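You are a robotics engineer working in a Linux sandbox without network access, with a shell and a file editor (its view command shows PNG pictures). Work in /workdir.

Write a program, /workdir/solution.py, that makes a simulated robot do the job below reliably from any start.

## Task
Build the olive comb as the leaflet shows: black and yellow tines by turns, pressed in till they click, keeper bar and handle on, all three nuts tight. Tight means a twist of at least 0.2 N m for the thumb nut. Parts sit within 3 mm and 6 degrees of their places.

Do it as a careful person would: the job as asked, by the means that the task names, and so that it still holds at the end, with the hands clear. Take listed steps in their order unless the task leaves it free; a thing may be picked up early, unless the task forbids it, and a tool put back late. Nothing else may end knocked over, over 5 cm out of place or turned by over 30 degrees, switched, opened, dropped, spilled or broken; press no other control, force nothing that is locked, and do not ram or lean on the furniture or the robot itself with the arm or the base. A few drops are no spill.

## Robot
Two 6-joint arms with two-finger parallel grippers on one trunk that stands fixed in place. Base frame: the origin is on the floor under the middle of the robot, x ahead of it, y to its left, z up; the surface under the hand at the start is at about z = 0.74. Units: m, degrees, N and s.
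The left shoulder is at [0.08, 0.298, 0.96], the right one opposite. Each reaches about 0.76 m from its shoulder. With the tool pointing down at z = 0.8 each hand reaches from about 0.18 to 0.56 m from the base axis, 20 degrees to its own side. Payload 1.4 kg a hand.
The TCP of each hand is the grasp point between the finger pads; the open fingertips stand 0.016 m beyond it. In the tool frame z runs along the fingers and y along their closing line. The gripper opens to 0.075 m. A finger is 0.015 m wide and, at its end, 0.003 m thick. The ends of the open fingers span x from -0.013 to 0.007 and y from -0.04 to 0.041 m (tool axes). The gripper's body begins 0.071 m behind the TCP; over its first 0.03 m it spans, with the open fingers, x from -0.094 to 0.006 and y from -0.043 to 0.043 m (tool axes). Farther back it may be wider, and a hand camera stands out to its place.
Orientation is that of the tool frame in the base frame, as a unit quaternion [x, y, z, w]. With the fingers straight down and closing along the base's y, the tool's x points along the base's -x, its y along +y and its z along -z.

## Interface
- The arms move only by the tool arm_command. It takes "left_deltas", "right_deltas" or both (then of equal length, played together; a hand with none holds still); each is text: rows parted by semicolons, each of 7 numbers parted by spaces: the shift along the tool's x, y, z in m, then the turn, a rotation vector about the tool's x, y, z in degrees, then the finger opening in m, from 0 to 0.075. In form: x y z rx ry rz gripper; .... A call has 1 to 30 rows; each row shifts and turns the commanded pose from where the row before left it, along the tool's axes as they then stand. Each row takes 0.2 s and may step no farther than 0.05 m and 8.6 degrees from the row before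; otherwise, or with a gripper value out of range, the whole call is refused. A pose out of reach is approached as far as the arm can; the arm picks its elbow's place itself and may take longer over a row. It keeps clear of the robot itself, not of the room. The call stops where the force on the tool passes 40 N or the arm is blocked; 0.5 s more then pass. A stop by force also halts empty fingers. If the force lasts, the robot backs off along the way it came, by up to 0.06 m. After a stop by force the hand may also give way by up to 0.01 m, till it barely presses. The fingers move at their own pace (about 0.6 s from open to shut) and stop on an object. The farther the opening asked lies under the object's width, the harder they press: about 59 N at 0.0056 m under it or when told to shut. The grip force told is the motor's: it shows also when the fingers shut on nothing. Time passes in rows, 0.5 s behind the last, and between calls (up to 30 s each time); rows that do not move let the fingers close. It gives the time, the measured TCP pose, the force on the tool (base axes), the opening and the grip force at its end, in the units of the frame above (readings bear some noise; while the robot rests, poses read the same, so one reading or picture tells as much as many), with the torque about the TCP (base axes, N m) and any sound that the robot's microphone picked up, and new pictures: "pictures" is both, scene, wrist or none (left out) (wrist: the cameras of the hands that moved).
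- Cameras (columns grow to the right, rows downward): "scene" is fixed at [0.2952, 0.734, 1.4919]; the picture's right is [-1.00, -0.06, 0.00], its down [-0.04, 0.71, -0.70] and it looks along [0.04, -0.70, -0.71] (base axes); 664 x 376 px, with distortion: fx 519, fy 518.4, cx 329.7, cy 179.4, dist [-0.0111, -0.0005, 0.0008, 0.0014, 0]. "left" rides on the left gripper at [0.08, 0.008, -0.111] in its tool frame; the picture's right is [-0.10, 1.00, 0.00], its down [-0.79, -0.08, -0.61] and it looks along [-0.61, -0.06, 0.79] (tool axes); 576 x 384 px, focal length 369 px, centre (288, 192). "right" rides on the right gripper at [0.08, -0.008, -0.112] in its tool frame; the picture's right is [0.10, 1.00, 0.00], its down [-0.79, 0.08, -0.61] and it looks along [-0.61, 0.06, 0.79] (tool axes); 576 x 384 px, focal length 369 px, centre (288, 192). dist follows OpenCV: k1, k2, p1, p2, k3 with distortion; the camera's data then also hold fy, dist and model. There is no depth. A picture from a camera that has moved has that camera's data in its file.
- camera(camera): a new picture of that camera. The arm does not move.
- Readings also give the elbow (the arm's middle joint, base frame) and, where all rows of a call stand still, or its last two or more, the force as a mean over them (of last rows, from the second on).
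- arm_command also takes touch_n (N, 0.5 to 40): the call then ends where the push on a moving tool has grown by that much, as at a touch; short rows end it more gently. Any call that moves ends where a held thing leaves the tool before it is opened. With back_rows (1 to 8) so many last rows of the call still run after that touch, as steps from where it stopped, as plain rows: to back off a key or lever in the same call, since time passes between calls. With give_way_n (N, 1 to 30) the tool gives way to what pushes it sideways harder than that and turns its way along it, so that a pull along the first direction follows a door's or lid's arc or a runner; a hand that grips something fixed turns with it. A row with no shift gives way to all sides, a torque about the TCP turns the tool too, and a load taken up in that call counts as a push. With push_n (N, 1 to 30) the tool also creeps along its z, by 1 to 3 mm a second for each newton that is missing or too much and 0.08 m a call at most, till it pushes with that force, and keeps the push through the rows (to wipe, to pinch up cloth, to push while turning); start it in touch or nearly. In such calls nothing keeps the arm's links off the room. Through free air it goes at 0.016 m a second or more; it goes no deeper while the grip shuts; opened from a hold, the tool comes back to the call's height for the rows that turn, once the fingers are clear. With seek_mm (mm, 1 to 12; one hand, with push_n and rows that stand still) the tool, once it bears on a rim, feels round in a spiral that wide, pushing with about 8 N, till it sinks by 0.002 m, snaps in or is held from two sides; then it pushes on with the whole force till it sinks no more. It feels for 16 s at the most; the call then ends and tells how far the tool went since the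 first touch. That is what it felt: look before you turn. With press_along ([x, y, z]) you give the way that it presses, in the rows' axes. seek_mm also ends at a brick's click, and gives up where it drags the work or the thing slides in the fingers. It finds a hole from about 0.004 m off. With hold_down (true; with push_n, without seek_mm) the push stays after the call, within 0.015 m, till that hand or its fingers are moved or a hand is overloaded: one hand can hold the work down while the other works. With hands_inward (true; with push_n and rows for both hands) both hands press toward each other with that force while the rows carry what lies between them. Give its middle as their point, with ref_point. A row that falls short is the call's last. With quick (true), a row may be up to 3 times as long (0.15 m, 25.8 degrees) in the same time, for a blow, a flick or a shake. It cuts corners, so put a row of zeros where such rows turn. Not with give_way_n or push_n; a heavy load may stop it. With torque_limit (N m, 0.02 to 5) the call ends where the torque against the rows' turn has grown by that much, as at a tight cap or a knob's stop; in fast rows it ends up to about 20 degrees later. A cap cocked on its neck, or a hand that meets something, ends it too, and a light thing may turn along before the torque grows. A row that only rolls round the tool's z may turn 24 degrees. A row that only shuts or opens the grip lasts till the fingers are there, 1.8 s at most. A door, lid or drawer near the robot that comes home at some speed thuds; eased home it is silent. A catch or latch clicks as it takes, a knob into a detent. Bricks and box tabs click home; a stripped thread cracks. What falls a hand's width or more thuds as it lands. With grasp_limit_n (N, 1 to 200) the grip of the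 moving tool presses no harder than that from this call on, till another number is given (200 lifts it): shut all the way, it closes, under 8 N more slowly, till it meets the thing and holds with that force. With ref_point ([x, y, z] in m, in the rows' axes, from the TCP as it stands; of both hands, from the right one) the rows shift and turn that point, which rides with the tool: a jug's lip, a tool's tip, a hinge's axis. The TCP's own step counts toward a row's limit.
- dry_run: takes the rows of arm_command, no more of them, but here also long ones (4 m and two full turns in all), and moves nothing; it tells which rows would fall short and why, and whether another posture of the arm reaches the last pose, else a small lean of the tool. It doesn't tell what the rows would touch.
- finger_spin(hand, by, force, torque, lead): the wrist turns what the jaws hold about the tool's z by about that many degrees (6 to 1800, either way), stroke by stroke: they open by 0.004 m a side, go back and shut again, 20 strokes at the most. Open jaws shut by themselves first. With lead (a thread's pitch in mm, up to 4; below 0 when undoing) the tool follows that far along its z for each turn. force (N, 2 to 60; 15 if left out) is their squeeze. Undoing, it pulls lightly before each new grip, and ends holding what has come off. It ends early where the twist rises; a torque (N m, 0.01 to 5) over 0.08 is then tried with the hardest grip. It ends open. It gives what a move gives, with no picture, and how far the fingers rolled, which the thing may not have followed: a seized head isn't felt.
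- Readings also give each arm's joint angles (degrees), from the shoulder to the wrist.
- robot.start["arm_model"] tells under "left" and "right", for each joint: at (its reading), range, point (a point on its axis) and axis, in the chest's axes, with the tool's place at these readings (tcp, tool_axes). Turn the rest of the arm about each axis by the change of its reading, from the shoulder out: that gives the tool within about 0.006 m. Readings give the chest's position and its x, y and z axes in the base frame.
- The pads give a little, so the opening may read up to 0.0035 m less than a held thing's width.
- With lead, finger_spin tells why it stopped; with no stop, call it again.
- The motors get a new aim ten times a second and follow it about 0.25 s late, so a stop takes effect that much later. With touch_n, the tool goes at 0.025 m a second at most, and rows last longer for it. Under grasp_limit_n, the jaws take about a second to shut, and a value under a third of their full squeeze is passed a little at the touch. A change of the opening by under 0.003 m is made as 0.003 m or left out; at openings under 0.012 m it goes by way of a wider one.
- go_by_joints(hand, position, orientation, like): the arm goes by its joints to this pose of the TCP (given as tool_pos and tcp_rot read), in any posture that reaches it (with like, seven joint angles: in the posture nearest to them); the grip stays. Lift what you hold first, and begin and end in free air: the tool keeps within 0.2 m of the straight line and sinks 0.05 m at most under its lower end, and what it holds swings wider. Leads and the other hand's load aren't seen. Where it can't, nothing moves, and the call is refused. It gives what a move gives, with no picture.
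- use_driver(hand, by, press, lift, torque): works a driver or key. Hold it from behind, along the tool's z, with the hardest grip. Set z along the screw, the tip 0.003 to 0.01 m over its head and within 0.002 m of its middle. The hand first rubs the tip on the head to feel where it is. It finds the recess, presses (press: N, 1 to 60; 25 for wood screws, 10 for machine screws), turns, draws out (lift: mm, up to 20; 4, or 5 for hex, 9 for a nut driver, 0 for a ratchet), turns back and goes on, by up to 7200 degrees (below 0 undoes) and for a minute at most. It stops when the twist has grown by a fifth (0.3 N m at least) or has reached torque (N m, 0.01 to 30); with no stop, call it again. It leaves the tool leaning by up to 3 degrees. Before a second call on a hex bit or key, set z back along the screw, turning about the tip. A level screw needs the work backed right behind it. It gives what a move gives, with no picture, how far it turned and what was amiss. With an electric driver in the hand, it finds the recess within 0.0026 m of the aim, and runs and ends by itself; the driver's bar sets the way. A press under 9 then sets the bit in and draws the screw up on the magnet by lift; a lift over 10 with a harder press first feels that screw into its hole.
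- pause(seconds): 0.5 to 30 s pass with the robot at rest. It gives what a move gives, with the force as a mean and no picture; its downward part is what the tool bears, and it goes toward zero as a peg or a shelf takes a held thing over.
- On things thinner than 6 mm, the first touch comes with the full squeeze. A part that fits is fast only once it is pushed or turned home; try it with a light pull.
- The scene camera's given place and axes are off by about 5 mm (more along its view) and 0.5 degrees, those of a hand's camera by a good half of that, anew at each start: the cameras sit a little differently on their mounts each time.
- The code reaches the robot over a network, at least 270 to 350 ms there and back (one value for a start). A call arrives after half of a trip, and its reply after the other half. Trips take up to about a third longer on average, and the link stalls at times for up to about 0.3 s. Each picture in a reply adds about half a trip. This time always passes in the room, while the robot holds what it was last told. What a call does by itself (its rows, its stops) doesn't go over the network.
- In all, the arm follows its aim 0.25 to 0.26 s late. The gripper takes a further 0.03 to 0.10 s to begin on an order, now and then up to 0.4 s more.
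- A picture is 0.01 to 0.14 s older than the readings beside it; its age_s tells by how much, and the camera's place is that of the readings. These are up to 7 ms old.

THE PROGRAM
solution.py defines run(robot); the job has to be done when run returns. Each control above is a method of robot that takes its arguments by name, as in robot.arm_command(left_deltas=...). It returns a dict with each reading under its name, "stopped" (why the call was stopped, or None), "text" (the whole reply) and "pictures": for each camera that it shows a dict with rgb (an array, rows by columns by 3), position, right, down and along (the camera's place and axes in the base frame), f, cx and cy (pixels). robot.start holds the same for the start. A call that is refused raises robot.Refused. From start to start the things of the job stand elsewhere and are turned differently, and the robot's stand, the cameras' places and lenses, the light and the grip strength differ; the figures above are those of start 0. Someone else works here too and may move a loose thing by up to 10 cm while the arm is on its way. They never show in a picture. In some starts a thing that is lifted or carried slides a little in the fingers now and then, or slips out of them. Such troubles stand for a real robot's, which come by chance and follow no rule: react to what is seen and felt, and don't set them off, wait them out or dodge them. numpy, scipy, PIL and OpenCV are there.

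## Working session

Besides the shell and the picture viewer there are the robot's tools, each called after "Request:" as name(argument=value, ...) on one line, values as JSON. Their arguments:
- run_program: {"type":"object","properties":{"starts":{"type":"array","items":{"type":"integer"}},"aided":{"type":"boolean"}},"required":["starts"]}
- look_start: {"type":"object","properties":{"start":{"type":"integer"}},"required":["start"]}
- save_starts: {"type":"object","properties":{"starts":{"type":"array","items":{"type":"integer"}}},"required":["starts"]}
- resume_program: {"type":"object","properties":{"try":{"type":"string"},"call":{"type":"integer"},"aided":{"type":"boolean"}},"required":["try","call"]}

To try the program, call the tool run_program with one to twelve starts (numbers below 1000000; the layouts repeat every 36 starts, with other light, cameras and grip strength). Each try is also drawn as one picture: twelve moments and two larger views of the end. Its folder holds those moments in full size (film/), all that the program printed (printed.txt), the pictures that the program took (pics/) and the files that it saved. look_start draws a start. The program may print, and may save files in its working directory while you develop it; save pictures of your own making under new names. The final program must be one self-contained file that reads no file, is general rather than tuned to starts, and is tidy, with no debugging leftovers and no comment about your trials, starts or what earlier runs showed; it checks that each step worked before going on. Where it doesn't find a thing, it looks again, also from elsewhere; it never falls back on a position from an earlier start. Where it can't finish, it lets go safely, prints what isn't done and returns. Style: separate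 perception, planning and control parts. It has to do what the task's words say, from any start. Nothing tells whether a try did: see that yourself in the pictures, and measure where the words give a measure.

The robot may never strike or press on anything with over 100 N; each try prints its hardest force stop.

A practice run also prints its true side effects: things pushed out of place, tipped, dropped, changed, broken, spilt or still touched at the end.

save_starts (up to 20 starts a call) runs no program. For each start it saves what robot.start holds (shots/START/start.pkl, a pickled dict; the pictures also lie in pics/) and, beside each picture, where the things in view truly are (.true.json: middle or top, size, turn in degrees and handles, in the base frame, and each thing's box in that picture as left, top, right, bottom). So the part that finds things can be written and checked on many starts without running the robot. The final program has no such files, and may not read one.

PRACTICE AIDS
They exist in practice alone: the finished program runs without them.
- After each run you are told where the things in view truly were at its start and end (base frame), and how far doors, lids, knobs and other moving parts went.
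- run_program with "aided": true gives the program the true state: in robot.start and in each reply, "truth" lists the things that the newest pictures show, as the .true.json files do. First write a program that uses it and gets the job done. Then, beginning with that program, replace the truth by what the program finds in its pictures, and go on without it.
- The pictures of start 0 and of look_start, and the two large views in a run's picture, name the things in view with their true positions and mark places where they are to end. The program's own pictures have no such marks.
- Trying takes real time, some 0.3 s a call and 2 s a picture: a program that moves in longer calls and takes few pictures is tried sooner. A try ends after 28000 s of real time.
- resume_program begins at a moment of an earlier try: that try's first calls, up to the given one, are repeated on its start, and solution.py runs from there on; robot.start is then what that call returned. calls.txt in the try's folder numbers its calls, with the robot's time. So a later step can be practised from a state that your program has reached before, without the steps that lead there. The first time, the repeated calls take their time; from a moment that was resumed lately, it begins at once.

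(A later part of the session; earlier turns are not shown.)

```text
        s.start=pickle.load(open(f'/workdir/shots/{i}/start.pkl','rb'));s.r=dict(s.start);s.T={h:S.pose(R.from_quat(s.r[h+'_tcp_rot']).as_matrix(),s.r[h+'_tool_pos']) for h in S.SIDES};s.n=0
    def arm_command(s,**k):
        s.r['stopped']=None;s.r['text']='snap'
        for h in S.SIDES:
            if h+'_deltas' in k:
                rows=np.array([[float(x) for x in r.split()] for r in k[h+'_deltas'].split(';')]);m=3 if k.get('quick') else 1
                assert np.linalg.norm(rows[:,:3],axis=1).max()<.05*m and np.linalg.norm(rows[:,3:6],axis=1).max()<8.6*m and len(rows)<=30
                for r in rows: s.T[h]=s.T[h]@S.nudge(np.r_[r[:3],r[3:6]*S.DEG])
                q=S.solve_joints(S.inverse(S.ARM_BASE[h])@s.T[h])[0];g=rows[-1,6]
                if g>0: s.r[h+'_finger_gap']=g;s.g=g
                else: s.r[h+'_finger_gap']=s.g-.016
                s.r.update({h+'_tool_pos':s.T[h][:3,3],h+'_tcp_rot':R.from_matrix(s.T[h][:3,:3]).as_quat(),h+'_joint angles':np.insert(q/S.DEG*S.READING_SIGNS[h]+S.READING_ZEROS,2,0)})
                s.r['time']+=.2*len(rows)+.9
        if 'torque_limit' in k:
            s.n+=1
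            if s.n%20==0: s.r['stopped']='torque'
        return {**s.r,'pictures':{}}
    def camera(s,camera): s.r['time']+=.5;return {'text':'','pictures':{camera:s.start['pictures'][camera]}}
def survey(self):
    for n in w0.things(): self.world.put(n,w0.place[n],parent=w0.parent[n])
    self.world.table=w0.table
S.Lookout.survey=survey;S.track=lambda *a:True
S.run(F(i))
import sys,pickle,time,os;sys.path.insert(0,'/workdir');sys.path.insert(0,'/workdir/dev');os.chdir('/workdir')
from sol import *
import sol as S,tab
from mont import mont
np.set_printoptions(precision=2,suppress=True,linewidth=200)
LEAF=pickle.load(open('dev/leaf.pkl','rb'))
def tp(t):
    T=on_table(*t['centre'][:2],t['yaw']*DEG)
    return T@shift(y=.035) if t['name']=='comb head' else T
def mk(i):
    d=pickle.load(open(f'shots/{i}/start.pkl','rb'));w=World(d['pictures']['scene']);T=tab.truth(i)
    for h in SIDES: w.read_arm(h,solve_joints(inverse(ARM_BASE[h])@parking(h))[0],.075)
    g=lambda n:[tp(t) for t in T if t['name']==n]
    w.put('head',g('comb head')[0]);w.put('bar',g('keeper bar')[0]);w.put('handle',g('comb handle')[0]);w.put('leaflet',LEAF[i])
    L=g('long tine');w.put('rack',on_table(*np.mean([t[:2,3] for t in L],0),yaw_of(L[0]))@shift(y=-.024))
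    for c in (BLACK,YELLOW):
        for n,s in zip([n for n in TINES if TINES[n]==c],RACK_SLOTS[c]): w.put(n,s,parent='rack')
    N=g('thumb nut');rng=np.random.default_rng(i)
    for n,p in zip(NUTS,N): w.put(n,p)
    for n in NUTS[len(N):]:
        while True:
            p=shift(*rng.uniform(-.08,.02,1),*rng.uniform(-.12,.1,1))@N[0]
            if gaps(w,w.things(),p,footprint(n))>.03: w.put(n,p);break
    P=obstacles(w)[:-1,:2];w.table=(P.min(0),P.max(0))
    return w
def draw(ws,lab):
    a=np.full((300,400,3),255,np.uint8);px=lambda p:np.c_[200-(p[:,1]+.05)*330,300-(p[:,0]-.02)*330].astype(np.int32)
    cv2.rectangle(a,*map(tuple,px(np.array(ws[0].table))),(200,200,200),1)
    for k,w in enumerate(ws):
        for n in w.things():
            col={'head':(0,100,255),'bar':(120,120,120),'handle':(30,80,140),'rack':(100,200,220),'leaflet':(255,200,200)}.get(n,(0,160,0) if n in NUTS else (0,0,0))
            for s in SHAPES[n].solids:
                h=cv2.convexHull(px(apply(w.pose(n),s.corners)))
                cv2.fillConvexPoly(a,h,col) if k==1 else cv2.polylines(a,[h],True,col if k==0 else (255,0,255) if n=='head' else col)
    for h in SIDES: cv2.circle(a,tuple(px(ARM_BASE[h][None,:3,3])[0]),4,(0,0,0),-1)
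    cv2.putText(a,str(lab),(3,22),0,.7,(0,0,255),2);return a
if __name__=='__main__':
  ims=[]
  for i in eval(sys.argv[1]):
    w=mk(i);t0=time.time();steps=leaflet_steps(w);ws=[w.fork()];s=f'{i:2d}'
    try:
      for k,st in enumerate(steps):
        ok=lambda:plan_grip(w,st.name,w.pose('head')@st.seat,st.rise) and (st.name not in NUTS or plan_stroke(w,st.name,w.pose('head')@st.seat))
        if k==0 or not ok():
            for n,p in plan_arrangement(w,steps[k:]):
                g=plan_grip(w,n,p);w.put(n,p);s+=' [%s %s%d %.2f,%.2f,%d]'%(n,'LR'[g[0]],g[1],p[0,3],p[1,3],yaw_of(p)/DEG)
            ws.append(w.fork())
        g=plan_grip(w,st.name,w.pose('head')@st.seat,st.rise)
        lean=lambda T:round(np.arccos(-T[2,2])/DEG)
        if k in(0,4,5,10) or k>10: s+=' %s%s%d'%(st.name[0],'LR'[g[0]],lean(GRIPS[st.name].tools[g[1],0]))
        if st.name in NUTS:
            h,T=plan_stroke(w,st.name,w.pose('head')@st.seat);s+='/%s%d:%d'%(h[0],lean(T[0]),15*len(T)-15)
        w.put(st.name,st.seat,parent='head')
    except Trouble as e: s+=' FAIL '+str(e)
    print(s,'%.0fs'%(time.time()-t0),flush=True);ims.append(draw(ws,i))
  mont(ims,sys.argv[2] if len(sys.argv)>2 else 'v/a.png',5,.9)/tmp/e1.py:203: SyntaxWarning: invalid escape sequence '\Z'
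  cut('f','    def leverage','\Z','') if 0 else None
```

```bash
cd /workdir && ls && wc -l src/* dev/*.py && cat build.py
```

```text
build.py
dev
k0.py
mont.py
pics
runs
shots
solution.py
src
src_v0
start0
tab.py
v
   200 src/a_geometry.py
   293 src/b_shapes.py
   596 src/c_perception.py
   133 src/d_planning.py
   305 src/e_grips.py
   188 src/f_control.py
   412 src/g_job.py
    12 dev/ba0.py
    50 dev/ba1.py
    59 dev/base0.py
    13 dev/data.py
    27 dev/e1.py
    35 dev/e2.py
    27 dev/e3.py
     9 dev/ed.py
    13 dev/err.py
    33 dev/err2.py
    19 dev/fake.py
    33 dev/fake2.py
    23 dev/fing.py
    50 dev/fing2.py
   126 dev/fit0.py
    13 dev/lagdata.py
    46 dev/models0.py
   107 dev/rec.py
    36 dev/rp.py
     6 dev/show1.py
  2127 dev/sol.py
     8 dev/t1.py
    13 dev/t2.py
    19 dev/t3.py
    10 dev/t4.py
    17 dev/t5.py
    24 dev/t6.py
    33 dev/t_acq.py
    11 dev/t_hand.py
    19 dev/t_leaf.py
    56 dev/t_plan.py
    28 dev/t_scene.py
    15 dev/top.py
    10 dev/viz.py
    49 dev/x1.py
    37 dev/x2.py
    18 dev/x3.py
    17 dev/x4.py
    18 dev/x5.py
  5393 total
# build.py [final | devmain [run snaplabel]]
import glob,sys,pickle,zlib,base64
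s=''.join(open(f).read() for f in sorted(glob.glob('/workdir/src/*.py'))).rstrip()+'\n'
open('/workdir/dev/sol.py','w').write(s)
if len(sys.argv)>1:
    if sys.argv[1]!='final':
        snap=label=None;n=0
        if len(sys.argv)>2:
            label=sys.argv[3];n,b=pickle.load(open(glob.glob(f'/workdir/runs/{sys.argv[2]}/snaps.pkl')[0],'rb'))[label];snap=base64.b64encode(b).decode();print('resume at call',n)
        s+=open('/workdir/dev/rec.py').read()+open(f'/workdir/dev/{sys.argv[1]}.py').read()+f'\nSNAP_LABEL={label!r}\nSNAP={snap!r}\nSNAP_BASE={n}\n'
    compile(s,'s','exec')
    open('/workdir/solution.py','w').write(s)
```

```bash
cd /workdir && cat src/g_job.py
```

```text
# =============================================================================================
# Job: looking for things
# =============================================================================================

SEARCH_SPOTS = np.array(level([(0.3, -0.28), (0.5, -0.45), (0.5, -0.12), (0.3, 0.28), (0.5, 0.4),
                               (0.5, 0.12), (0.3, 0), (0.68, -0.25), (0.3, -0.55)], TABLE_Z))


class Lookout:
    """Moves the cameras to find things."""

    def __init__(self, world, arms):
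        self.world, self.arms = world, arms

    def survey(self):
        """Find all things, and what the cameras and the arms' readings are off by."""
        world, arms = self.world, self.arms
        for side in SIDES:
            over_table = shift(0.35, ARM_BASE[side][1, 3], 0.97) @ leaning(0, 0)
            arms.travel(side, over_table, alone=False)
            world.mount[side] = fit_mount(side, [(arms.view(side), world.gap[side])])
            arms.park(side)
        for name in ("head", "bar", "handle", "rack", *NUTS):
            world.put(name, np.eye(4))
        for colour, slots in RACK_SLOTS.items():
            for tine, slot in zip((t for t in TINES if TINES[t] == colour), slots):
                world.put(tine, slot, spread(0.2, 0.1, 0.5, 0), "rack")
        scene = arms.view("scene")
        world.put("head", [*candidates(world, [scene], "head", WORK_AREA), on_table(0.4, 0, 0)][0])
        find_leaflet(world, scene)
        self.find("head", [scene], "right")
        self.calibrate("right", "head", (50, -50))
        views = [scene] + [self.view_of(spot, 0.45) for spot in SEARCH_SPOTS[:3]]
        for name in (*NUTS, "handle", "bar"):
            self.find(name, views, "right")
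        self.find("rack", [scene, self.view_of(SEARCH_SPOTS[3], 0.45)], "left")
        self.calibrate("left", "rack", (50, -50))
        self.calibrate("left", "head", (0, -50))
        spots = np.vstack([footprint(name, world.pose(name)) for name in world.things()])[:, :2]
        world.table = (spots.min(0), spots.max(0))

    def calibrate(self, side, name, rolls):
        """Look at a thing from several sides, which shows what the arm's readings are off by."""
        for roll in rolls:
            spot = self.world.pose(name)[:3, 3]
            view = self.view_of(spot, 0.3, side, roll * DEG)
            if view and not track(self.world, view, name):
                recognise(self.world, view, name, spot)

    def view_of(self, point, distance, side=None, roll=0.0):
        """A view of a point from a hand's camera, or None."""
        side = side or next(filter(self.world.held, SIDES), nearer_side(point))
        tool = viewpoint(self.world, side, point, distance, roll)
        if tool is None:
            return None
        self.arms.travel(side, tool)
        return self.arms.view(side)

    def searching_views(self, first):
        yield first
        for side in itertools.filterfalse(self.world.held, SIDES):
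            self.arms.park(side)
        yield [self.arms.view("scene")]
        for spot in SEARCH_SPOTS:
            yield [self.view_of(spot, 0.4, roll=25 * DEG)]

    def find(self, name, first, side=None):
        """Search for a thing in some first views and then all over, and make sure from near."""
        for views in self.searching_views(first):
            for place in candidates(self.world, filter(None, views), name, WORK_AREA)[:2]:
                near = self.view_of(place[:3, 3], 0.32, side)
                if near and recognise(self.world, near, name, place[:3, 3]):
                    return
        raise Lost(name)

    def find_again(self, name, side=None):
        spot = self.world.pose(name)[:3, 3]
        view = self.view_of(spot, 0.38, side)
        if not (view and recognise(self.world, view, name, spot)):
            self.find(name, [view], side)

    def glance(self, side, name):
        """Look at a thing, and at what the hand holds, from where the hand is.

        Tells whether the thing showed well.
        """
        view = self.arms.view(side)
        if self.world.held(side):
            track(self.world, view, self.world.held(side))
        before = self.world.pose(name)
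        seen = track(self.world, view, name)
        if seen is False or displacement(name, before, self.world.pose(name)) > 14 * MM:
            raise Lost(name)
        return seen

    def make_sure(self, side, name):
        """Glance at a thing; if that leaves doubt, look at it from a better place."""
        before = self.world.pose(name)
        if not self.glance(side, name):
            self.find_again(name, side)
            if displacement(name, before, self.world.pose(name)) > 14 * MM:
                raise Lost(name)

    def sits(self, side, step):
        """Whether a part shows on its seat."""
        world = self.world
        for roll in (0, 50 * DEG, -50 * DEG):
            view = self.view_of(world.pose(step.name)[:3, 3], 0.24, side, roll)
            if view and (track(world, view, "head")
                         or recognise(world, view, "head", world.pose("head")[:3, 3])):
                height = height_over_seat(world, view, step.name, step.seat)
                if height is not None and height < 3 * MM:
                    return True
        return False


# =============================================================================================
# Job: handling things
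# =============================================================================================

CARRY_Z = TABLE_Z + 15 * MM
HOVER = 5 * MM
FEELING = [shift(radius * MM * np.cos(2.4 * i), radius * MM * np.sin(2.4 * i))
           for i, radius in enumerate([0, 0, 0, *np.linspace(0.8, 2.8, 13)])]


class Hands:
    """Takes things, one at a time, and puts them where they should go."""

    def __init__(self, world, arms, lookout):
        self.world, self.arms, self.lookout = world, arms, lookout
        self.side, self.grip, self.origin = "left", None, None

    @property
    def load(self):
        return self.world.held(self.side)

    def reach_for(self, side, name, hold, opening, back):
        """Bring the open fingers round a thing, guided by the hand's camera."""
        world, arms, base = self.world, self.arms, self.world.parent[name] or name
        least = TABLE_Z if length(arms.miss(side, world.pose(name))) < 50 * MM else TRAVEL_Z
        arms.travel(side, stand_off(world, side, world.pose(name) @ hold, back), least)
        self.lookout.make_sure(side, base)
        self.side, arms.opening[side] = side, opening
        arms.travel(side, world.pose(name) @ hold, TABLE_Z)
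        if base != "head":
            self.lookout.glance(side, base)
        if length(arms.miss(side, world.pose(name) @ hold) * [1, 1, 0.7]) > 7 * MM:
            raise Lost(base)
        arms.settle(side, world.pose(name) @ hold, 1.2 * MM)

    def take(self, name, choice):
        """Grip a thing as planned."""
        world, arms, grips = self.world, self.arms, GRIPS[name]
        side, grip, turned = SIDES[choice[0]], choice[1], grips.turns[choice[2]]
        hold, width, base = grips.tools[grip, 0], grips.widths[grip], world.parent[name] or name
        self.reach_for(side, name, turned @ hold, width + TAKING, 70 * MM)
        arms.set_fingers(side, 0)
        world.jostle(base, TOUCHED)
        if abs(world.gap[side] - width + MM) > 3 * MM:
            arms.set_fingers(side, width + TAKING)
            raise Lost(base)
        self.grip, self.origin = grip, (world.parent[name], world.place[name])
        world.put(name, world.pose(name) @ turned)
        world.clasp(name, side, hold, GRIPPED)

    def best_turn(self, place, rise):
        """Of the turns that leave the load alike, the one that suits the hand at a place."""
        costs = costs_at(self.world, self.load, place, LEAVING, rise)
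        choice = cheapest(costs[SIDES.index(self.side), self.grip])
        if not choice:
            raise Trouble(f"the place of the {self.load} is out of reach")
        return GRIPS[self.load].turns[choice]

    def set_down(self, place):
        """Lay the load on the table."""
        tool = place @ self.best_turn(place, 0.0) @ inverse(self.world.place[self.load])
        self.arms.travel(self.side, shift(z=HOVER) @ tool, CARRY_Z)
        self.arms.glide(self.side, shift(z=-MM) @ tool, 6 * MM, free=False)
        self.let_go(None, place)

    def insert(self, base, seat, rise, enough):
        """Let the load down onto its seat on another thing, feeling round till it sinks enough."""
        world, arms, side, name = self.world, self.arms, self.side, self.load
        seat = seat @ self.best_turn(world.pose(base) @ seat, rise)

        def tool(height):
            return shift(z=height) @ world.pose(base) @ seat @ inverse(world.place[name])

        for count, aside in enumerate(FEELING):
            if count % 4 == 0:
                offsets = (25 * MM, 45 * MM) if name == "bar" else (55 * MM, 0)
                arms.travel(side, stand_off(world, side, tool(rise + HOVER), *offsets), CARRY_Z)
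                self.lookout.make_sure(side, base)
                arms.travel(side, tool(rise + HOVER), CARRY_Z)
                arms.settle(side, tool(rise + HOVER), 2 * MM, world.place[name][:3, 3])
            self.lookout.glance(side, base)
            arms.settle(side, aside @ tool(rise + HOVER), 0.8 * MM, world.place[name][:3, 3])
            for height in [*np.arange(rise - 10 * MM, 8 * MM, -22 * MM), -MM]:
                arms.glide(side, aside @ tool(height), 6 * MM, free=False)
                above = arms.miss(side, tool(0))[2]
                if above > height + 5 * MM:
                    break
            if above < enough:
                return
            world.jostle(base, TOUCHED / 2)
            arms.glide(side, aside @ tool(rise + HOVER))
        raise Trouble(f"the {name} does not go onto its seat")

    def let_go(self, base, place):
        """Open the fingers, and note where the load now is."""
        world, name = self.world, self.load
        world.put(name, place, SEATED if base else np.zeros(6), base)
        world.jostle(base or name, TOUCHED if base else NUDGED)
        self.arms.set_fingers(self.side, GRIPS[name].widths[self.grip] + LEAVING)

    def put_back(self):
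        base, place = self.origin
        if base:
            self.insert(base, place, TINE_PEG, 5 * MM)
            self.let_go(base, place)
        else:
            self.set_down(place)

    def move(self, name, place):
        """Take a thing to another place on the table."""
        choice = plan_grip(self.world, name, place)
        if not choice:
            raise Trouble(f"the {name} cannot be moved")
        self.take(name, choice)
        self.set_down(place)
        self.lookout.find_again(name, self.side)


# =============================================================================================
# Job: turning a nut
# =============================================================================================

THREAD = 6.5 * MM       # a nut rests on its stud this far above its seat, till it is turned
SNUG, TIGHT = 0.15, 0.34
HOLD_DOWN = 15          # keeps the comb from turning along on the table


class NutRunner:
    """Runs a nut down its stud, stroke by stroke, and tightens it."""

    def __init__(self, hands, step):
        self.world, self.arms, self.hands, self.step = hands.world, hands.arms, hands, step
        self.side = self.hold = self.span = None

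    @property
    def nut(self):
        return self.world.pose(self.step.name)

    @property
    def height(self):
        return self.world.place[self.step.name][2, 3] - self.step.seat[2, 3]

    def tools(self, angles):
        return [self.nut @ turn(z=-angle) @ self.hold for angle in angles]

    def bear(self, angles, forces, **options):
        return self.arms.bear_down(self.side, self.tools(angles), self.nut[:3, 3],
                                   np.broadcast_to(forces, len(angles)), **options)

    def aim(self):
        plan = plan_stroke(self.world, self.step.name, self.world.pose("head") @ self.step.seat)
        if not plan:
            raise Trouble(f"the {self.step.name} cannot be turned where it is")
        self.side, self.hold, self.span = plan
        self.hands.reach_for(self.side, self.step.name, self.hold, NUT_WIDTH + LEAVING, 55 * MM)

    def stroke(self, firm):
        """Grip the nut and turn it. Returns the angle at which it became snug, or None."""
        world, arms, name = self.world, self.arms, self.step.name
        arms.set_fingers(self.side, 0, FULL_GRIP if firm else 15)
        if abs(world.gap[self.side] - NUT_WIDTH + MM) > 3 * MM:
            arms.set_fingers(self.side, NUT_WIDTH + LEAVING)
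            raise Lost("head")
        if firm:
            self.bear([0] * 3, np.linspace(5, HOLD_DOWN, 3))
        angles = np.arange(self.span, DEG, -15 * DEG)[::-1]
        free = self.bear(angles, HOLD_DOWN * firm, torque_limit=SNUG)
        angle = -yaw_of(inverse(self.nut) @ world.pose(self.side) @ inverse(self.hold))
        sunk = min(PITCH * angle / (2 * np.pi), self.height)
        world.place[name] = shift(z=-sunk) @ world.place[name]
        world.loosen_about("head", self.nut, TOUCHED if free else spread(1.5, 0, 0, 5))
        if firm and free:
            self.bear([self.span] * 2, [HOLD_DOWN / 2, 0])
        return None if free else angle

    def wring(self, angle):
        """Turn the snug nut on, little by little. Tells whether it came to bear enough twist."""
        self.bear([angle] * 3, np.linspace(5, HOLD_DOWN, 3))
        twists = [0, 0]
        while np.mean(twists[-2:]) < TIGHT and len(twists) < 14 and angle < self.span:
            angle += 3 * DEG
            self.bear([angle], HOLD_DOWN)
            twists.append(self.arms.twist(self.side))
        self.bear([angle - 3 * DEG] * 3, np.linspace(HOLD_DOWN, 0, 3))
        return np.mean(twists[-2:]) >= TIGHT

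    def tighten(self):
        turned, strokes, snug_at = 0.0, 0, None
        while turned < 2 * np.pi * 2 * THREAD / PITCH:
            if strokes % 4 == 0 or snug_at is not None:
                self.aim()
            else:
                back = self.tools(np.arange(0, self.span - DEG, 15 * DEG)[::-1])
                self.arms.follow(self.side, self.world.joints_for(self.side, np.array(back))[0],
                                 quick=True)
            firm = self.height < 1.4 * PITCH or snug_at is not None
            snug_at = self.stroke(firm)
            tight = firm and snug_at is not None and self.wring(snug_at)
            self.arms.set_fingers(self.side, NUT_WIDTH + LEAVING)
            if tight:
                return
            turned, strokes = turned + self.span, strokes + 1
        raise Trouble(f"the {self.step.name} does not get tight")


# =============================================================================================
# Job: the steps
# =============================================================================================

TRIES = 8


class Job:
    def __init__(self, robot):
        self.world = World(robot.start["pictures"]["scene"])
        self.arms = Arms(robot, self.world)
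        self.lookout = Lookout(self.world, self.arms)
        self.hands = Hands(self.world, self.arms, self.lookout)
        self.steps = None
        self.arranged = False

    def build(self):
        self.lookout.survey()
        self.steps = leaflet_steps(self.world)
        while self.steps:
            self.persist(self.steps[0])
            self.steps.pop(0)

    def persist(self, step):
        """Do a step; after trouble, set right what can be set right and go on with it."""
        trouble = None
        self.arranged &= step.name != "handle"      # the head has crept while its nuts were turned
        for _ in range(TRIES):
            try:
                if isinstance(trouble, Lost):
                    self.lookout.find_again(trouble.name)
                elif trouble and self.hands.load:
                    self.hands.put_back()
                return self.do(step)
            except Trouble as new:
                trouble, self.arranged = new, False
        raise trouble

    def do(self, step):
        if not self.arranged and not self.hands.load:
            for name, place in plan_arrangement(self.world, self.steps):
                self.hands.move(name, place)
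            self.arranged = True
        if self.world.parent[step.name] != "head":
            self.fit(step)
        if step.name in NUTS:
            NutRunner(self.hands, step).tighten()
        if step.name not in TINES and not self.lookout.sits(self.hands.side, step):
            raise Trouble(f"the {step.name} does not sit on its seat")

    def fit(self, step):
        world, arms, hands, name = self.world, self.arms, self.hands, step.name
        if hands.load not in (None, name):
            hands.put_back()
        if not hands.load:
            choice = plan_grip(world, name, world.pose("head") @ step.seat, step.rise)
            if not choice:
                raise Trouble(f"the {name} or its seat is out of reach")
            hands.take(name, choice)
        clicks = arms.clicks
        hands.insert("head", step.seat, step.rise, step.enough)
        for force in (22, 29, 36) if name in TINES else ():
            if arms.clicks == clicks:
                arms.press(hands.side, world.pose(name)[:3, 3], force)
        if name in TINES and arms.clicks == clicks:
            raise Trouble(f"the {name} does not click")
        hands.let_go("head", shift(z=THREAD * (name in NUTS)) @ step.seat)

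    def withdraw(self):
        """Let go of what is still held, and take the hands clear."""
        with contextlib.suppress(Trouble):
            if self.hands.load:
                self.hands.put_back()
        for side in SIDES:
            with contextlib.suppress(Trouble):
                if self.world.held(side):
                    self.arms.touch_down(side)
                    self.hands.let_go(None, self.world.pose(self.hands.load))
                self.arms.park(side)


def run(robot):
    job = Job(robot)
    try:
        job.build()
    except (Trouble, robot.Refused) as trouble:
        undone = ", ".join(step.name for step in job.steps) if job.steps else "the whole comb"
        print(f"Stopped because {trouble}. Not done: {undone}.")
    job.withdraw()
```

```bash
cd /workdir && cat src/e_grips.py src/f_control.py
```

```text
# =============================================================================================
# Planning: grips
# =============================================================================================

TAKING, LEAVING = 16 * MM, 9 * MM       # how much wider than a thing the fingers open


@dataclass(frozen=True)
class Step:
    """A part and its seat in the head's frame."""
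    name: str
    seat: np.ndarray
    rise: float         # how far above the seat it begins to engage
    enough: float       # nearer to the seat than this, it has found its way


class Grips:
    """The ways to hold a thing: tool poses in its frame, for each grip and each turn about its z
    that leaves the thing alike."""

    def __init__(self, shape, turns, grips):
        grips = [(tool, width, *rest) for tool, width, *rest in grips
                 if room(hand_shape(round((width + LEAVING) / MM)), tool, shape.cloud) > 2 * MM]
        self.turns = np.array([turn(z=2 * np.pi * i / turns) for i in range(turns)])
        tools, self.widths, self.costs, self.for_fitting = map(np.array, zip(*grips))
        self.tools = self.turns @ tools[:, None]


def grips_at(points, width, depth, headings, leans, best_lean=0, cost=0.0):
    """Grips whose pads meet the thing beside a point, `depth` beyond the TCP (mm, degrees).

    Those that lean much serve only to fetch a thing from afar, and not to fit it.
    """
    return [(shift(*np.array(point) * MM) @ leaning(heading * DEG, lean * DEG)
             @ shift(z=-depth * MM), width * MM, cost + ((lean - best_lean) / 40)**2,
             lean - best_lean < 25)
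            for point, heading, lean in grid(points, headings, leans)]


def tine_grips(height):
    """Grips for a tine that stands, and for one that has fallen."""
    fallen = [(0, 0, 32)]
    return (grips_at([(0, 0, height)], 9.4, 3, [0], (6, 14, 22, 30, 38, 46), 22)
            + grips_at(fallen, 9.4, 14.5, [0], (56, 125, 138), 90, 2)
            + grips_at(fallen, 9.4, 12.5, [0], (70, 90, 110), 90, 2)
            + grips_at(fallen, 9.4, 14.5, [0], (-42, -55), -60, 3)
            + grips_at(fallen, 9.4, 12.5, [0], (-70, -90), -90, 2))


LEANS = (-10, 0, 10, 20, 30, 40, 48)
BLOCKS = [(143, 0, 21), (-143, 0, 21)]
GRIPS = {name: Grips(SHAPES[name], turns, grips) for name, turns, grips in [
    ("head", 1, grips_at([(0, -73, 10)], 32, 10.5, (90, -90), LEANS)
     + grips_at([(0, -80, 12.5)], 32, 13, [90], [53], cost=1)
     + grips_at(BLOCKS, 25, 10.5, (0, 180), LEANS, cost=2)
     + grips_at(BLOCKS, 31, 10.5, (90, -90), LEANS, cost=2)
     + grips_at([(0, 0, 18.5)], 18.2, 11.5, (0, 180), (-10, 0, 10, 20, 30))),
    ("bar", 2, grips_at([(0, 0, 6.5)], 24, 11.5, [0], (-6, 0, 6, 12))
     + grips_at([(0, 0, 6.5)], 24, 14, [0], (24, 36, 46))),
    ("handle", 1, grips_at([(0, 22, 13), (0, 0, 13)], 26, 7, (90, -90), LEANS, 6)),
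    *[(name, 24, grips_at([(0, 0, 11.5)], 27, 9.5, [0], LEANS, 10)
       + grips_at([(0, 0, 12.5)], 27, 13, [0], [53], 10)) for name in NUTS],
    *[(name, 24, tine_grips(40 if colour == YELLOW else 56)) for name, colour in TINES.items()]]}


def crowding(name, place, points, wider):
    """What the nearness of points and table costs each way to hold a thing: [grip, turn]."""
    grips = GRIPS[name]
    points = points[length(points - place[:3, 3]) < 0.35]
    clear = np.zeros(grips.tools.shape[:2])
    for grip, tools in enumerate(place @ grips.tools):
        hand = hand_shape(round(grips.widths[grip] / MM), round(wider / MM))
        over_table = apply(tools, hand.corners)[..., 2].min(1) > TABLE_Z
        for index in np.flatnonzero(over_table & (abs(tools[:, 2, 1]) < 0.3)):
            clear[grip, index] = room(hand, tools[index], points)
    return np.where(clear > 2 * MM, 3 * ramp(clear, 10 * MM, 0)**2, np.inf)


def hold_costs(world, name, places, crowded, rise=0.0):
    """What it costs to hold a thing at these places and above them: [place, side, grip, turn]."""
    grips = GRIPS[name]
    costs = np.full((len(places), len(SIDES), *crowded.shape), np.inf, np.float32)
    free = np.isfinite(crowded) & (grips.for_fitting[:, None] | (rise == 0))
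    tools = places[:, None] @ grips.tools[free]
    own = (crowded + grips.costs[:, None] / 2)[free]
    for index, side in enumerate(SIDES):
        costs[:, index, free] = own + np.max([effort(world, side, shift(z=z) @ tools)
                                              for z in {0.0, rise}], 0)
    return costs


def costs_at(world, name, place, wider, rise=0.0):
    """What it costs to hold a thing at one place among the other things: [side, grip, turn]."""
    crowded = crowding(name, place, obstacles(moved(world, name, place), [name]), wider)
    return hold_costs(world, name, place[None], crowded, rise)[0]


def cheapest(costs):
    """The index of the least cost, or None if all are infinite."""
    return np.unravel_index(costs.argmin(), costs.shape) if np.isfinite(costs).any() else None


def plan_grip(world, name, target, rise=0.0):
    """The (side, grip, turn) with which to take a thing that is to go to a target, or None."""
    leaving = costs_at(world, name, target, LEAVING, rise).min(-1, keepdims=True)
    return cheapest(costs_at(world, name, world.pose(name), TAKING) + leaving)


STROKES = {8: 0.0, 4: 2.5}      # a stroke's length in turns of a nut's grips, and its cost


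def stroke_costs(holding):
    """From the costs of holding a nut, those of turning it clockwise: [..., stroke]."""
    return np.stack([cost + np.max([np.roll(holding, i, -1) for i in range(count + 1)], 0)
                     for count, cost in STROKES.items()], -1)


def plan_stroke(world, name, seat):
    """The side, the first hold and the angle of a stroke that turns a nut, or None."""
    choice = cheapest(stroke_costs(costs_at(world, name, seat, LEAVING)))
    if choice is None:
        return None
    side, grip, first, stroke = choice
    return SIDES[side], GRIPS[name].tools[grip, first], list(STROKES)[stroke] * 15 * DEG


# =============================================================================================
# Planning: places on the table
# =============================================================================================

FINGER_ROOM = 25 * MM


def moved(world, name, place, parent=None):
    """The world as it will be with a thing in another place."""
    then = world.fork()
    then.put(name, place, parent=parent)
    return then


def foreseen(world, station, steps):
    """The world as it will be with the head at a station and these steps done."""
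    then = moved(world, "head", station)
    for step in steps:
        then.put(step.name, step.seat, parent="head")
    return then


def footprint(name, place=np.eye(4)):
    return thinned(apply(place, SHAPES[name].cloud) * [1, 1, 0], 12 * MM)


def gaps(world, names, places, points):
    """How far, seen from above, points keep from these things at each of their places."""
    under = [footprint(name, world.pose(name)) for name in names if name in world.place]
    tree = cKDTree(np.vstack(under + [np.zeros((1, 3))])[:, :2])
    return tree.query(apply(places, points)[..., :2], distance_upper_bound=0.08)[0].min(-1)


def overhang(world, places, points):
    """How far points reach beyond what is known to be table, at each of their places."""
    spots = apply(places, points)[..., :2]
    return np.maximum(world.table[0] - spots, spots - world.table[1]).max((-1, -2))


def table_places(world, name, spacing, yaws):
    """Places all over the table at which a thing would be well supported."""
    xs, ys = (np.arange(low, high, spacing) for low, high in zip(*world.table))
    places = on_table(*np.transpose(grid(xs, ys, yaws))) @ LYING[name]
    return places[overhang(world, places, 0.9 * footprint(name)) < 0]


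def station_costs(world, places, steps):
    """The places at which the head could stand for these steps, and what each of them costs."""
    here, outline = world.pose("head"), footprint("head")
    costs = (4.0 * (places != here).any((1, 2)) + 3 * length(places[:, :2, 3] - here[:2, 3])
             + 0.5 * abs(wrap(yaw_of(places) - yaw_of(here))))
    if world.parent["handle"] == "head" or "handle" in [step.name for step in steps]:
        outline = np.vstack([outline, footprint("handle", HANDLE_SEAT)])
        costs[overhang(world, places, apply(HANDLE_SEAT, np.array([[0, 20 * MM, 0]]))) > 0] = np.inf
    for name, least, enough in (("rack", 12 * MM, 40 * MM), ("leaflet", 20 * MM, 70 * MM)):
        gap = gaps(world, [name], places, outline)
        costs += np.where(gap > least, 2 * ramp(gap, enough, least), np.inf)
    places, costs = places[np.isfinite(costs)], costs[np.isfinite(costs)]
    for name in world.loose_parts():
        costs += 1.5 * (gaps(world, [name], places, outline) < FINGER_ROOM)

    def holding(name, seat, others, rise):
        crowded = crowding(name, here @ seat, obstacles(others, set(SHAPES) - set(
            others.family("head")) | {name}), LEAVING)
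        return hold_costs(world, name, places @ seat, crowded, rise)

    for index in sorted(range(len(steps)), key=lambda i: GRIPS[steps[i].name].tools.size):
        step = steps[index]
        best = np.argsort(costs)[:min(np.isfinite(costs).sum(),
                                      2000000 // GRIPS[step.name].tools.size)]
        places, costs = places[best], costs[best]
        held = holding(step.name, step.seat, foreseen(world, here, steps[:index]), step.rise)
        if step.name in NUTS:
            held = stroke_costs(held).min(-1)
        if world.parent[step.name] == "rack":
            taken = costs_at(world, step.name, world.pose(step.name), TAKING)
            held = (held + taken.min(-1, keepdims=True)) / 3
        costs = costs + held.min((1, 2, 3))
    taken = costs_at(world, "head", here, TAKING)
    moving = (holding("head", np.eye(4), world, 0.0) + taken).min((1, 2, 3))
    costs = costs + (places != here).any((1, 2)) * np.minimum(moving / 2, 6)
    return places[np.isfinite(costs)], costs[np.isfinite(costs)]


def stations(world, steps):
    """Places for the head, each with the first steps that it is good for; the best come first."""
    places = np.concatenate([world.pose("head")[None],
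                             table_places(world, "head", 20 * MM, np.arange(0, 360, 10) * DEG)])
    breaks = [i for i, step in enumerate(steps) if step.name in ("bar", "handle") and i > 0]
    for count in sorted({len(steps), *breaks, 1}, reverse=True):
        good, costs = station_costs(world, places, steps[:count])
        for index in np.argsort(costs)[[i for i in (0, 1, 3, 8, 20, 50) if i < len(costs)]]:
            yield good[index], steps[:count]


def halt(world, then, name, onward):
    """A free place to which a thing can go now, and from which it can go on later, or None.

    `then` is the later world, and `onward` what each side and grip will cost at the far end.
    """
    yaws = [0] if name in NUTS else np.arange(0, 360, 20) * DEG
    places = table_places(world, name, 25 * MM, yaws)
    others = set(SHAPES) - set(world.family(name))
    gap = np.min([gaps(state, others, places, SHAPES[name].cloud[::5]) for state in (world, then)],
                 0)
    places, gap = places[gap > FINGER_ROOM], gap[gap > FINGER_ROOM]
    alone = crowding(name, on_table(0, 0, 0) @ LYING[name], np.zeros((1, 3)), TAKING)
    there = hold_costs(world, name, places, alone).min(-1)
    taken = costs_at(world, name, world.pose(name), TAKING).min(-1)
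    costs = ((there + taken).min((1, 2)) + (there + onward).min((1, 2))
             + 2 * ramp(gap, 80 * MM, 0) + length(places[:, :3, 3] - world.pose(name)[:3, 3]))
    for _ in range(12):
        if not np.isfinite(costs).any():
            break
        place = places[costs.argmin()]
        costs[length(places[:, :3, 3] - place[:3, 3]) < 40 * MM] += 1
        later = costs_at(then, name, place, TAKING).min(-1) + onward
        if cheapest(later) and plan_grip(world, name, place):
            return place
    return None


def plan_arrangement(world, steps):
    """The (thing, place) moves after which as many of these steps as may be are within reach."""
    for station, served in stations(world, steps):
        moves = moves_for(world.fork(), station, served)
        if moves is not None:
            return moves
    raise Trouble(f"the {steps[0].name} cannot be brought to its place")


def moves_for(world, station, steps):
    """The moves that take the head to a station and have the parts at hand there, or None."""
    moves, names = [], [step.name for step in steps]
    for name in dict.fromkeys([names[0], *world.loose_parts()]):
        index = names.index(name) if name in names else len(names)
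        then, onward = foreseen(world, station, steps[:index]), 0.0
        if name in names:
            seat = station @ steps[index].seat
            onward = costs_at(then, name, seat, LEAVING, steps[index].rise).min(-1)
            if not cheapest(onward) or (name in NUTS and not plan_stroke(then, name, seat)):
                return None
        if world.parent[name] == "head":
            continue
        place = world.pose(name)
        at_hand = name not in names or cheapest(costs_at(then, name, place, TAKING).min(-1) + onward)
        if at_hand and gaps(then, then.family("head"), place, SHAPES[name].cloud) > 15 * MM:
            continue
        moves.append((name, halt(world, then, name, onward)))
        if moves[-1][1] is None:
            return None
        world.put(*moves[-1])
    if (station == world.pose("head")).all():
        return moves
    if not plan_grip(world, "head", station):
        onward = costs_at(world, "head", station, LEAVING).min(-1)
        moves.append(("head", halt(world, world, "head", onward)))
        if moves[-1][1] is None:
            return None
    return moves + [("head", station)]


def leaflet_steps(world):
    """The parts in the leaflet's order. Of like parts, the one nearest the head comes first."""
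    def nearest_first(names):
        return sorted(names, key=lambda name: length(world.relative(name, "head")[:3, 3]))

    def onto(name, stud):
        return Step(name, shift(stud.x, stud.y, stud.seat), stud.top - stud.seat, 10 * MM)

    steps = [Step(name, shift(x, 0, SOCKET_TOP), TINE_PEG, 6.5 * MM)
             for colour, sockets in ((YELLOW, SOCKET_X[1::2]), (BLACK, SOCKET_X[::2]))
             for name, x in zip(nearest_first(t for t in TINES if TINES[t] == colour), sockets)]
    nuts = nearest_first(NUTS)
    bar = Step("bar", BAR_SEAT, SOCKET_TOP + TINE_HEIGHT[BLACK] - BAR_SEAT[2, 3], 4 * MM)
    handle = Step("handle", HANDLE_SEAT, HANDLE_STUD.top - 7 * MM, 4 * MM)
    return [*steps, bar, *map(onto, nuts, BAR_STUDS), handle, onto(nuts[-1], HANDLE_STUD)]


# =============================================================================================
# Control
# =============================================================================================

STIFFNESS = np.array([80, 80, 80, 40, 10, 10.0])    # N m per radian that a joint is off its aim
FULL_GRIP = 200


class Lead:
    """Learns how far each joint's aim has to be ahead of the posture that is wanted: by a bias that
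    wanders, and by the joint's friction, the way that it last moved."""

    def __init__(self):
        self.way = np.zeros(6)
        self.terms = np.tile([0.0, 1.0], (6, 1))
        self.covariance = np.tile(np.diag([0.5 * DEG, 0.5])**2, (6, 1, 1))

    def factors(self, joints):
        friction = np.array([0.12, 0.05 + 0.035 * abs(sag_loads(joints)[0]), 0.15, 0.1, 0.15, 0.2])
        return np.c_[np.ones(6), self.way * friction * DEG]

    def aims(self, now, path):
        out = []
        for joints in path:
            moving = abs(joints - now) > 0.04 * DEG
            self.way = np.where(moving, np.sign(joints - now), self.way)
            now = np.where(moving, joints, now)
            out.append(joints + (self.terms * self.factors(joints)).sum(1))
        return out

    def doubt(self, angle):
        self.covariance[:, 0, 0] += angle**2

    def learn(self, wanted, reached):
        factors = self.factors(wanted)
        shared = np.einsum("nij,nj->ni", self.covariance, factors)
        gain = shared / ((shared * factors).sum(1, keepdims=True) + (0.08 * DEG)**2)
        self.covariance -= gain[:, :, None] * shared[:, None]
        self.terms = np.clip(self.terms + gain * np.clip(wanted - reached, -DEG, DEG)[:, None],
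                             [-3 * DEG, 0], [3 * DEG, 3])


def rows_through(aims, quick):
    """The shifts and turns that lead from aim to aim, none of them longer than a row may be."""
    rows = []
    for start, end in itertools.pairwise(link_frames(joints)[-1] for joints in aims):
        step = inverse(start) @ end
        size = max(length(step[:3, 3]) / 0.049, length(rotation_vector(step)) / (8.55 * DEG))
        tools = between(start, end, np.linspace(0, 1, int(size / (3 if quick else 1)) + 2))
        steps = inverse(tools[:-1]) @ tools[1:]
        rows += list(np.c_[steps[:, :3, 3], rotation_vector(steps) / DEG])
    return rows


class Arms:
    """Turns joint paths into rows, and hands the readings on to the world."""

    def __init__(self, robot, world):
        self.robot, self.world = robot, world
        self.reply = None
        self.take_readings(robot.start)
        self.aim = dict(world.joints)
        self.lead = {side: Lead() for side in SIDES}
        self.opening = dict.fromkeys(SIDES, OPEN)
        self.clicks = 0

    def take_readings(self, reply):
        self.reply = reply
        for side in SIDES:
            angles = np.delete(reply[f"{side}_joint angles"], 2)
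            coarse = link_frames((angles - READING_ZEROS) * READING_SIGNS[side] * DEG)[-1]
            rotation = Rotation.from_quat(reply[f"{side}_tcp_rot"]).as_matrix() + coarse[:3, :3]
            tool = from_axes(rotation.T, reply[f"{side}_tool_pos"])
            self.world.read_arm(side, solve_joints(inverse(ARM_BASE[side]) @ tool)[0],
                                reply[f"{side}_finger_gap"])

    def view(self, camera):
        view = View(camera, self.robot.camera(camera=camera)["pictures"][camera])
        if camera in SIDES:
            view.hide_fingers(self.world.mount[camera], self.world.gap[camera])
        view.classify(self.world.eye(camera))
        return view

    def play(self, side, aims, **options):
        """Send an arm through these aims. Tells whether nothing stopped it."""
        rows = rows_through([self.aim[side], *aims], options.get("quick"))
        for first in range(0, len(rows), 30):
            text = "; ".join(" ".join(f"{value:.6f}" for value in (*row, self.opening[side]))
                             for row in rows[first:first + 30])
            self.take_readings(self.robot.arm_command(**{f"{side}_deltas": text}, **options))
            self.clicks += any(sound in self.reply["text"] for sound in ("snap", "click"))
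            if self.reply["stopped"] or "out of reach" in self.reply["text"]:
                self.aim[side] = self.world.joints[side]
                self.lead[side].terms[:, 0] = 0
                self.lead[side].doubt(0.5 * DEG)
                self.mind_load(side)
                return False
        self.aim[side] = aims[-1]
        self.mind_load(side)
        return True

    def mind_load(self, side):
        name = self.world.held(side)
        if name and self.world.gap[side] < 0.5 * GRIPS[name].widths.min():
            x, y, _ = self.world.pose(name)[:3, 3]
            self.world.put(name, on_table(x, y, 0) @ LYING[name])
            raise Lost(name)

    def follow(self, side, path, free=True, **options):
        """Play a path. If it ends in free air, learn from the miss."""
        start, lead = self.world.joints[side], self.lead[side]
        lead.doubt((0.06 + 0.4 * length(path[-1] - start)) * DEG)
        arrived = self.play(side, lead.aims(start, path), **options)
        if arrived and free:
            lead.learn(path[-1], self.world.joints[side])
        return arrived

    def check(self, side, goal):
        lowest = apply(goal, self.world.shape(side).corners)[:, 2].min()
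        if lowest < TABLE_Z - 6 * MM or not in_reach(self.world, side, goal, 0):
            raise Trouble(f"the {side} arm cannot go where it should")

    def park(self, side):
        if length(self.world.pose(side)[:3, 3] - parking(side)[:3, 3]) > 60 * MM:
            self.travel(side, parking(side), alone=False)

    def travel(self, side, goal, least=TRAVEL_Z, alone=True):
        """Go over the things to a pose, no lower than a height, with the other arm out of the way."""
        self.check(side, goal)
        if alone:
            self.park(OTHER[side])
        path = [self.world.joints[side]]
        for leg, stride in zip(travel_path(self.world, side, goal, least), (24, 38, 16)):
            if abs(leg[-1] - path[-1]).max() > 0.02 * DEG:
                path += list(paced(np.vstack([path[-1], leg]), stride * MM))
        if not self.follow(side, path[1:] or path):
            raise Trouble(f"the {side} arm was stopped on its way")

    def glide(self, side, goal, stride=8 * MM, **options):
        """Move the tool in a straight line."""
        self.check(side, goal)
        path = straight_path(self.world, side, self.world.pose(side), goal)
        return self.follow(side, paced(np.vstack([self.world.joints[side], path]), stride), **options)

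    def miss(self, side, goal, point=np.zeros(3)):
        """How far a point that rides with the tool is from where it would be at a goal."""
        return (apply(self.world.pose(side), point[None]) - apply(goal, point[None]))[0]

    def settle(self, side, goal, within, point=np.zeros(3)):
        """Bring the tool to a pose, till a point that rides with it is where it should be."""
        for _ in range(5):
            if length(self.miss(side, goal, point) * [1, 1, 0.4]) < within:
                break
            self.glide(side, goal)

    def touch_down(self, side):
        """Let the tool sink till it, or what it holds, meets something."""
        tool = self.world.pose(side)
        self.glide(side, shift(z=TABLE_Z + 22 * MM - tool[2, 3]) @ tool, free=False, touch_n=6)

    def set_fingers(self, side, opening, squeeze=FULL_GRIP):
        self.opening[side] = opening
        self.lead[side].doubt(0.2 * DEG)        # the load may change
        self.play(side, [self.aim[side]] * 2, grasp_limit_n=squeeze)

    def leverage(self, side, joints, point):
        """How far the aim has to be ahead for each newton of a push down at a point."""
        twists, down = joint_twists(self.world.arm_frames(side, joints)), np.array([0, 0, -1.0])
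        return twists.T @ np.r_[down, np.cross(point, down)] / STIFFNESS

    def press(self, side, point, force):
        """Push straight down at a point and ease off again."""
        ahead = force * self.leverage(side, self.world.joints[side], point)
        shares = (0.15, 0.3, 0.45, 0.6, 0.75, 0.9, 1, 1, 1, 0.75, 0.5, 0.25, 0.1, 0)
        self.play(side, [self.aim[side] + share * ahead for share in shares])

    def bear_down(self, side, tools, point, forces, **options):
        """Go through tool poses, and push down at a point with a force for each of them."""
        path = self.world.joints_for(side, np.array(tools))[0]
        aims = self.lead[side].aims(self.world.joints[side], path)
        return self.play(side, [aim + force * self.leverage(side, joints, point)
                                for aim, joints, force in zip(aims, path, forces)], **options)

    def twist(self, side):
        """The torque (N m) with which the hand twists what it holds, clockwise from above."""
        return self.reply[f"{side}_ft_torque"][2]
```

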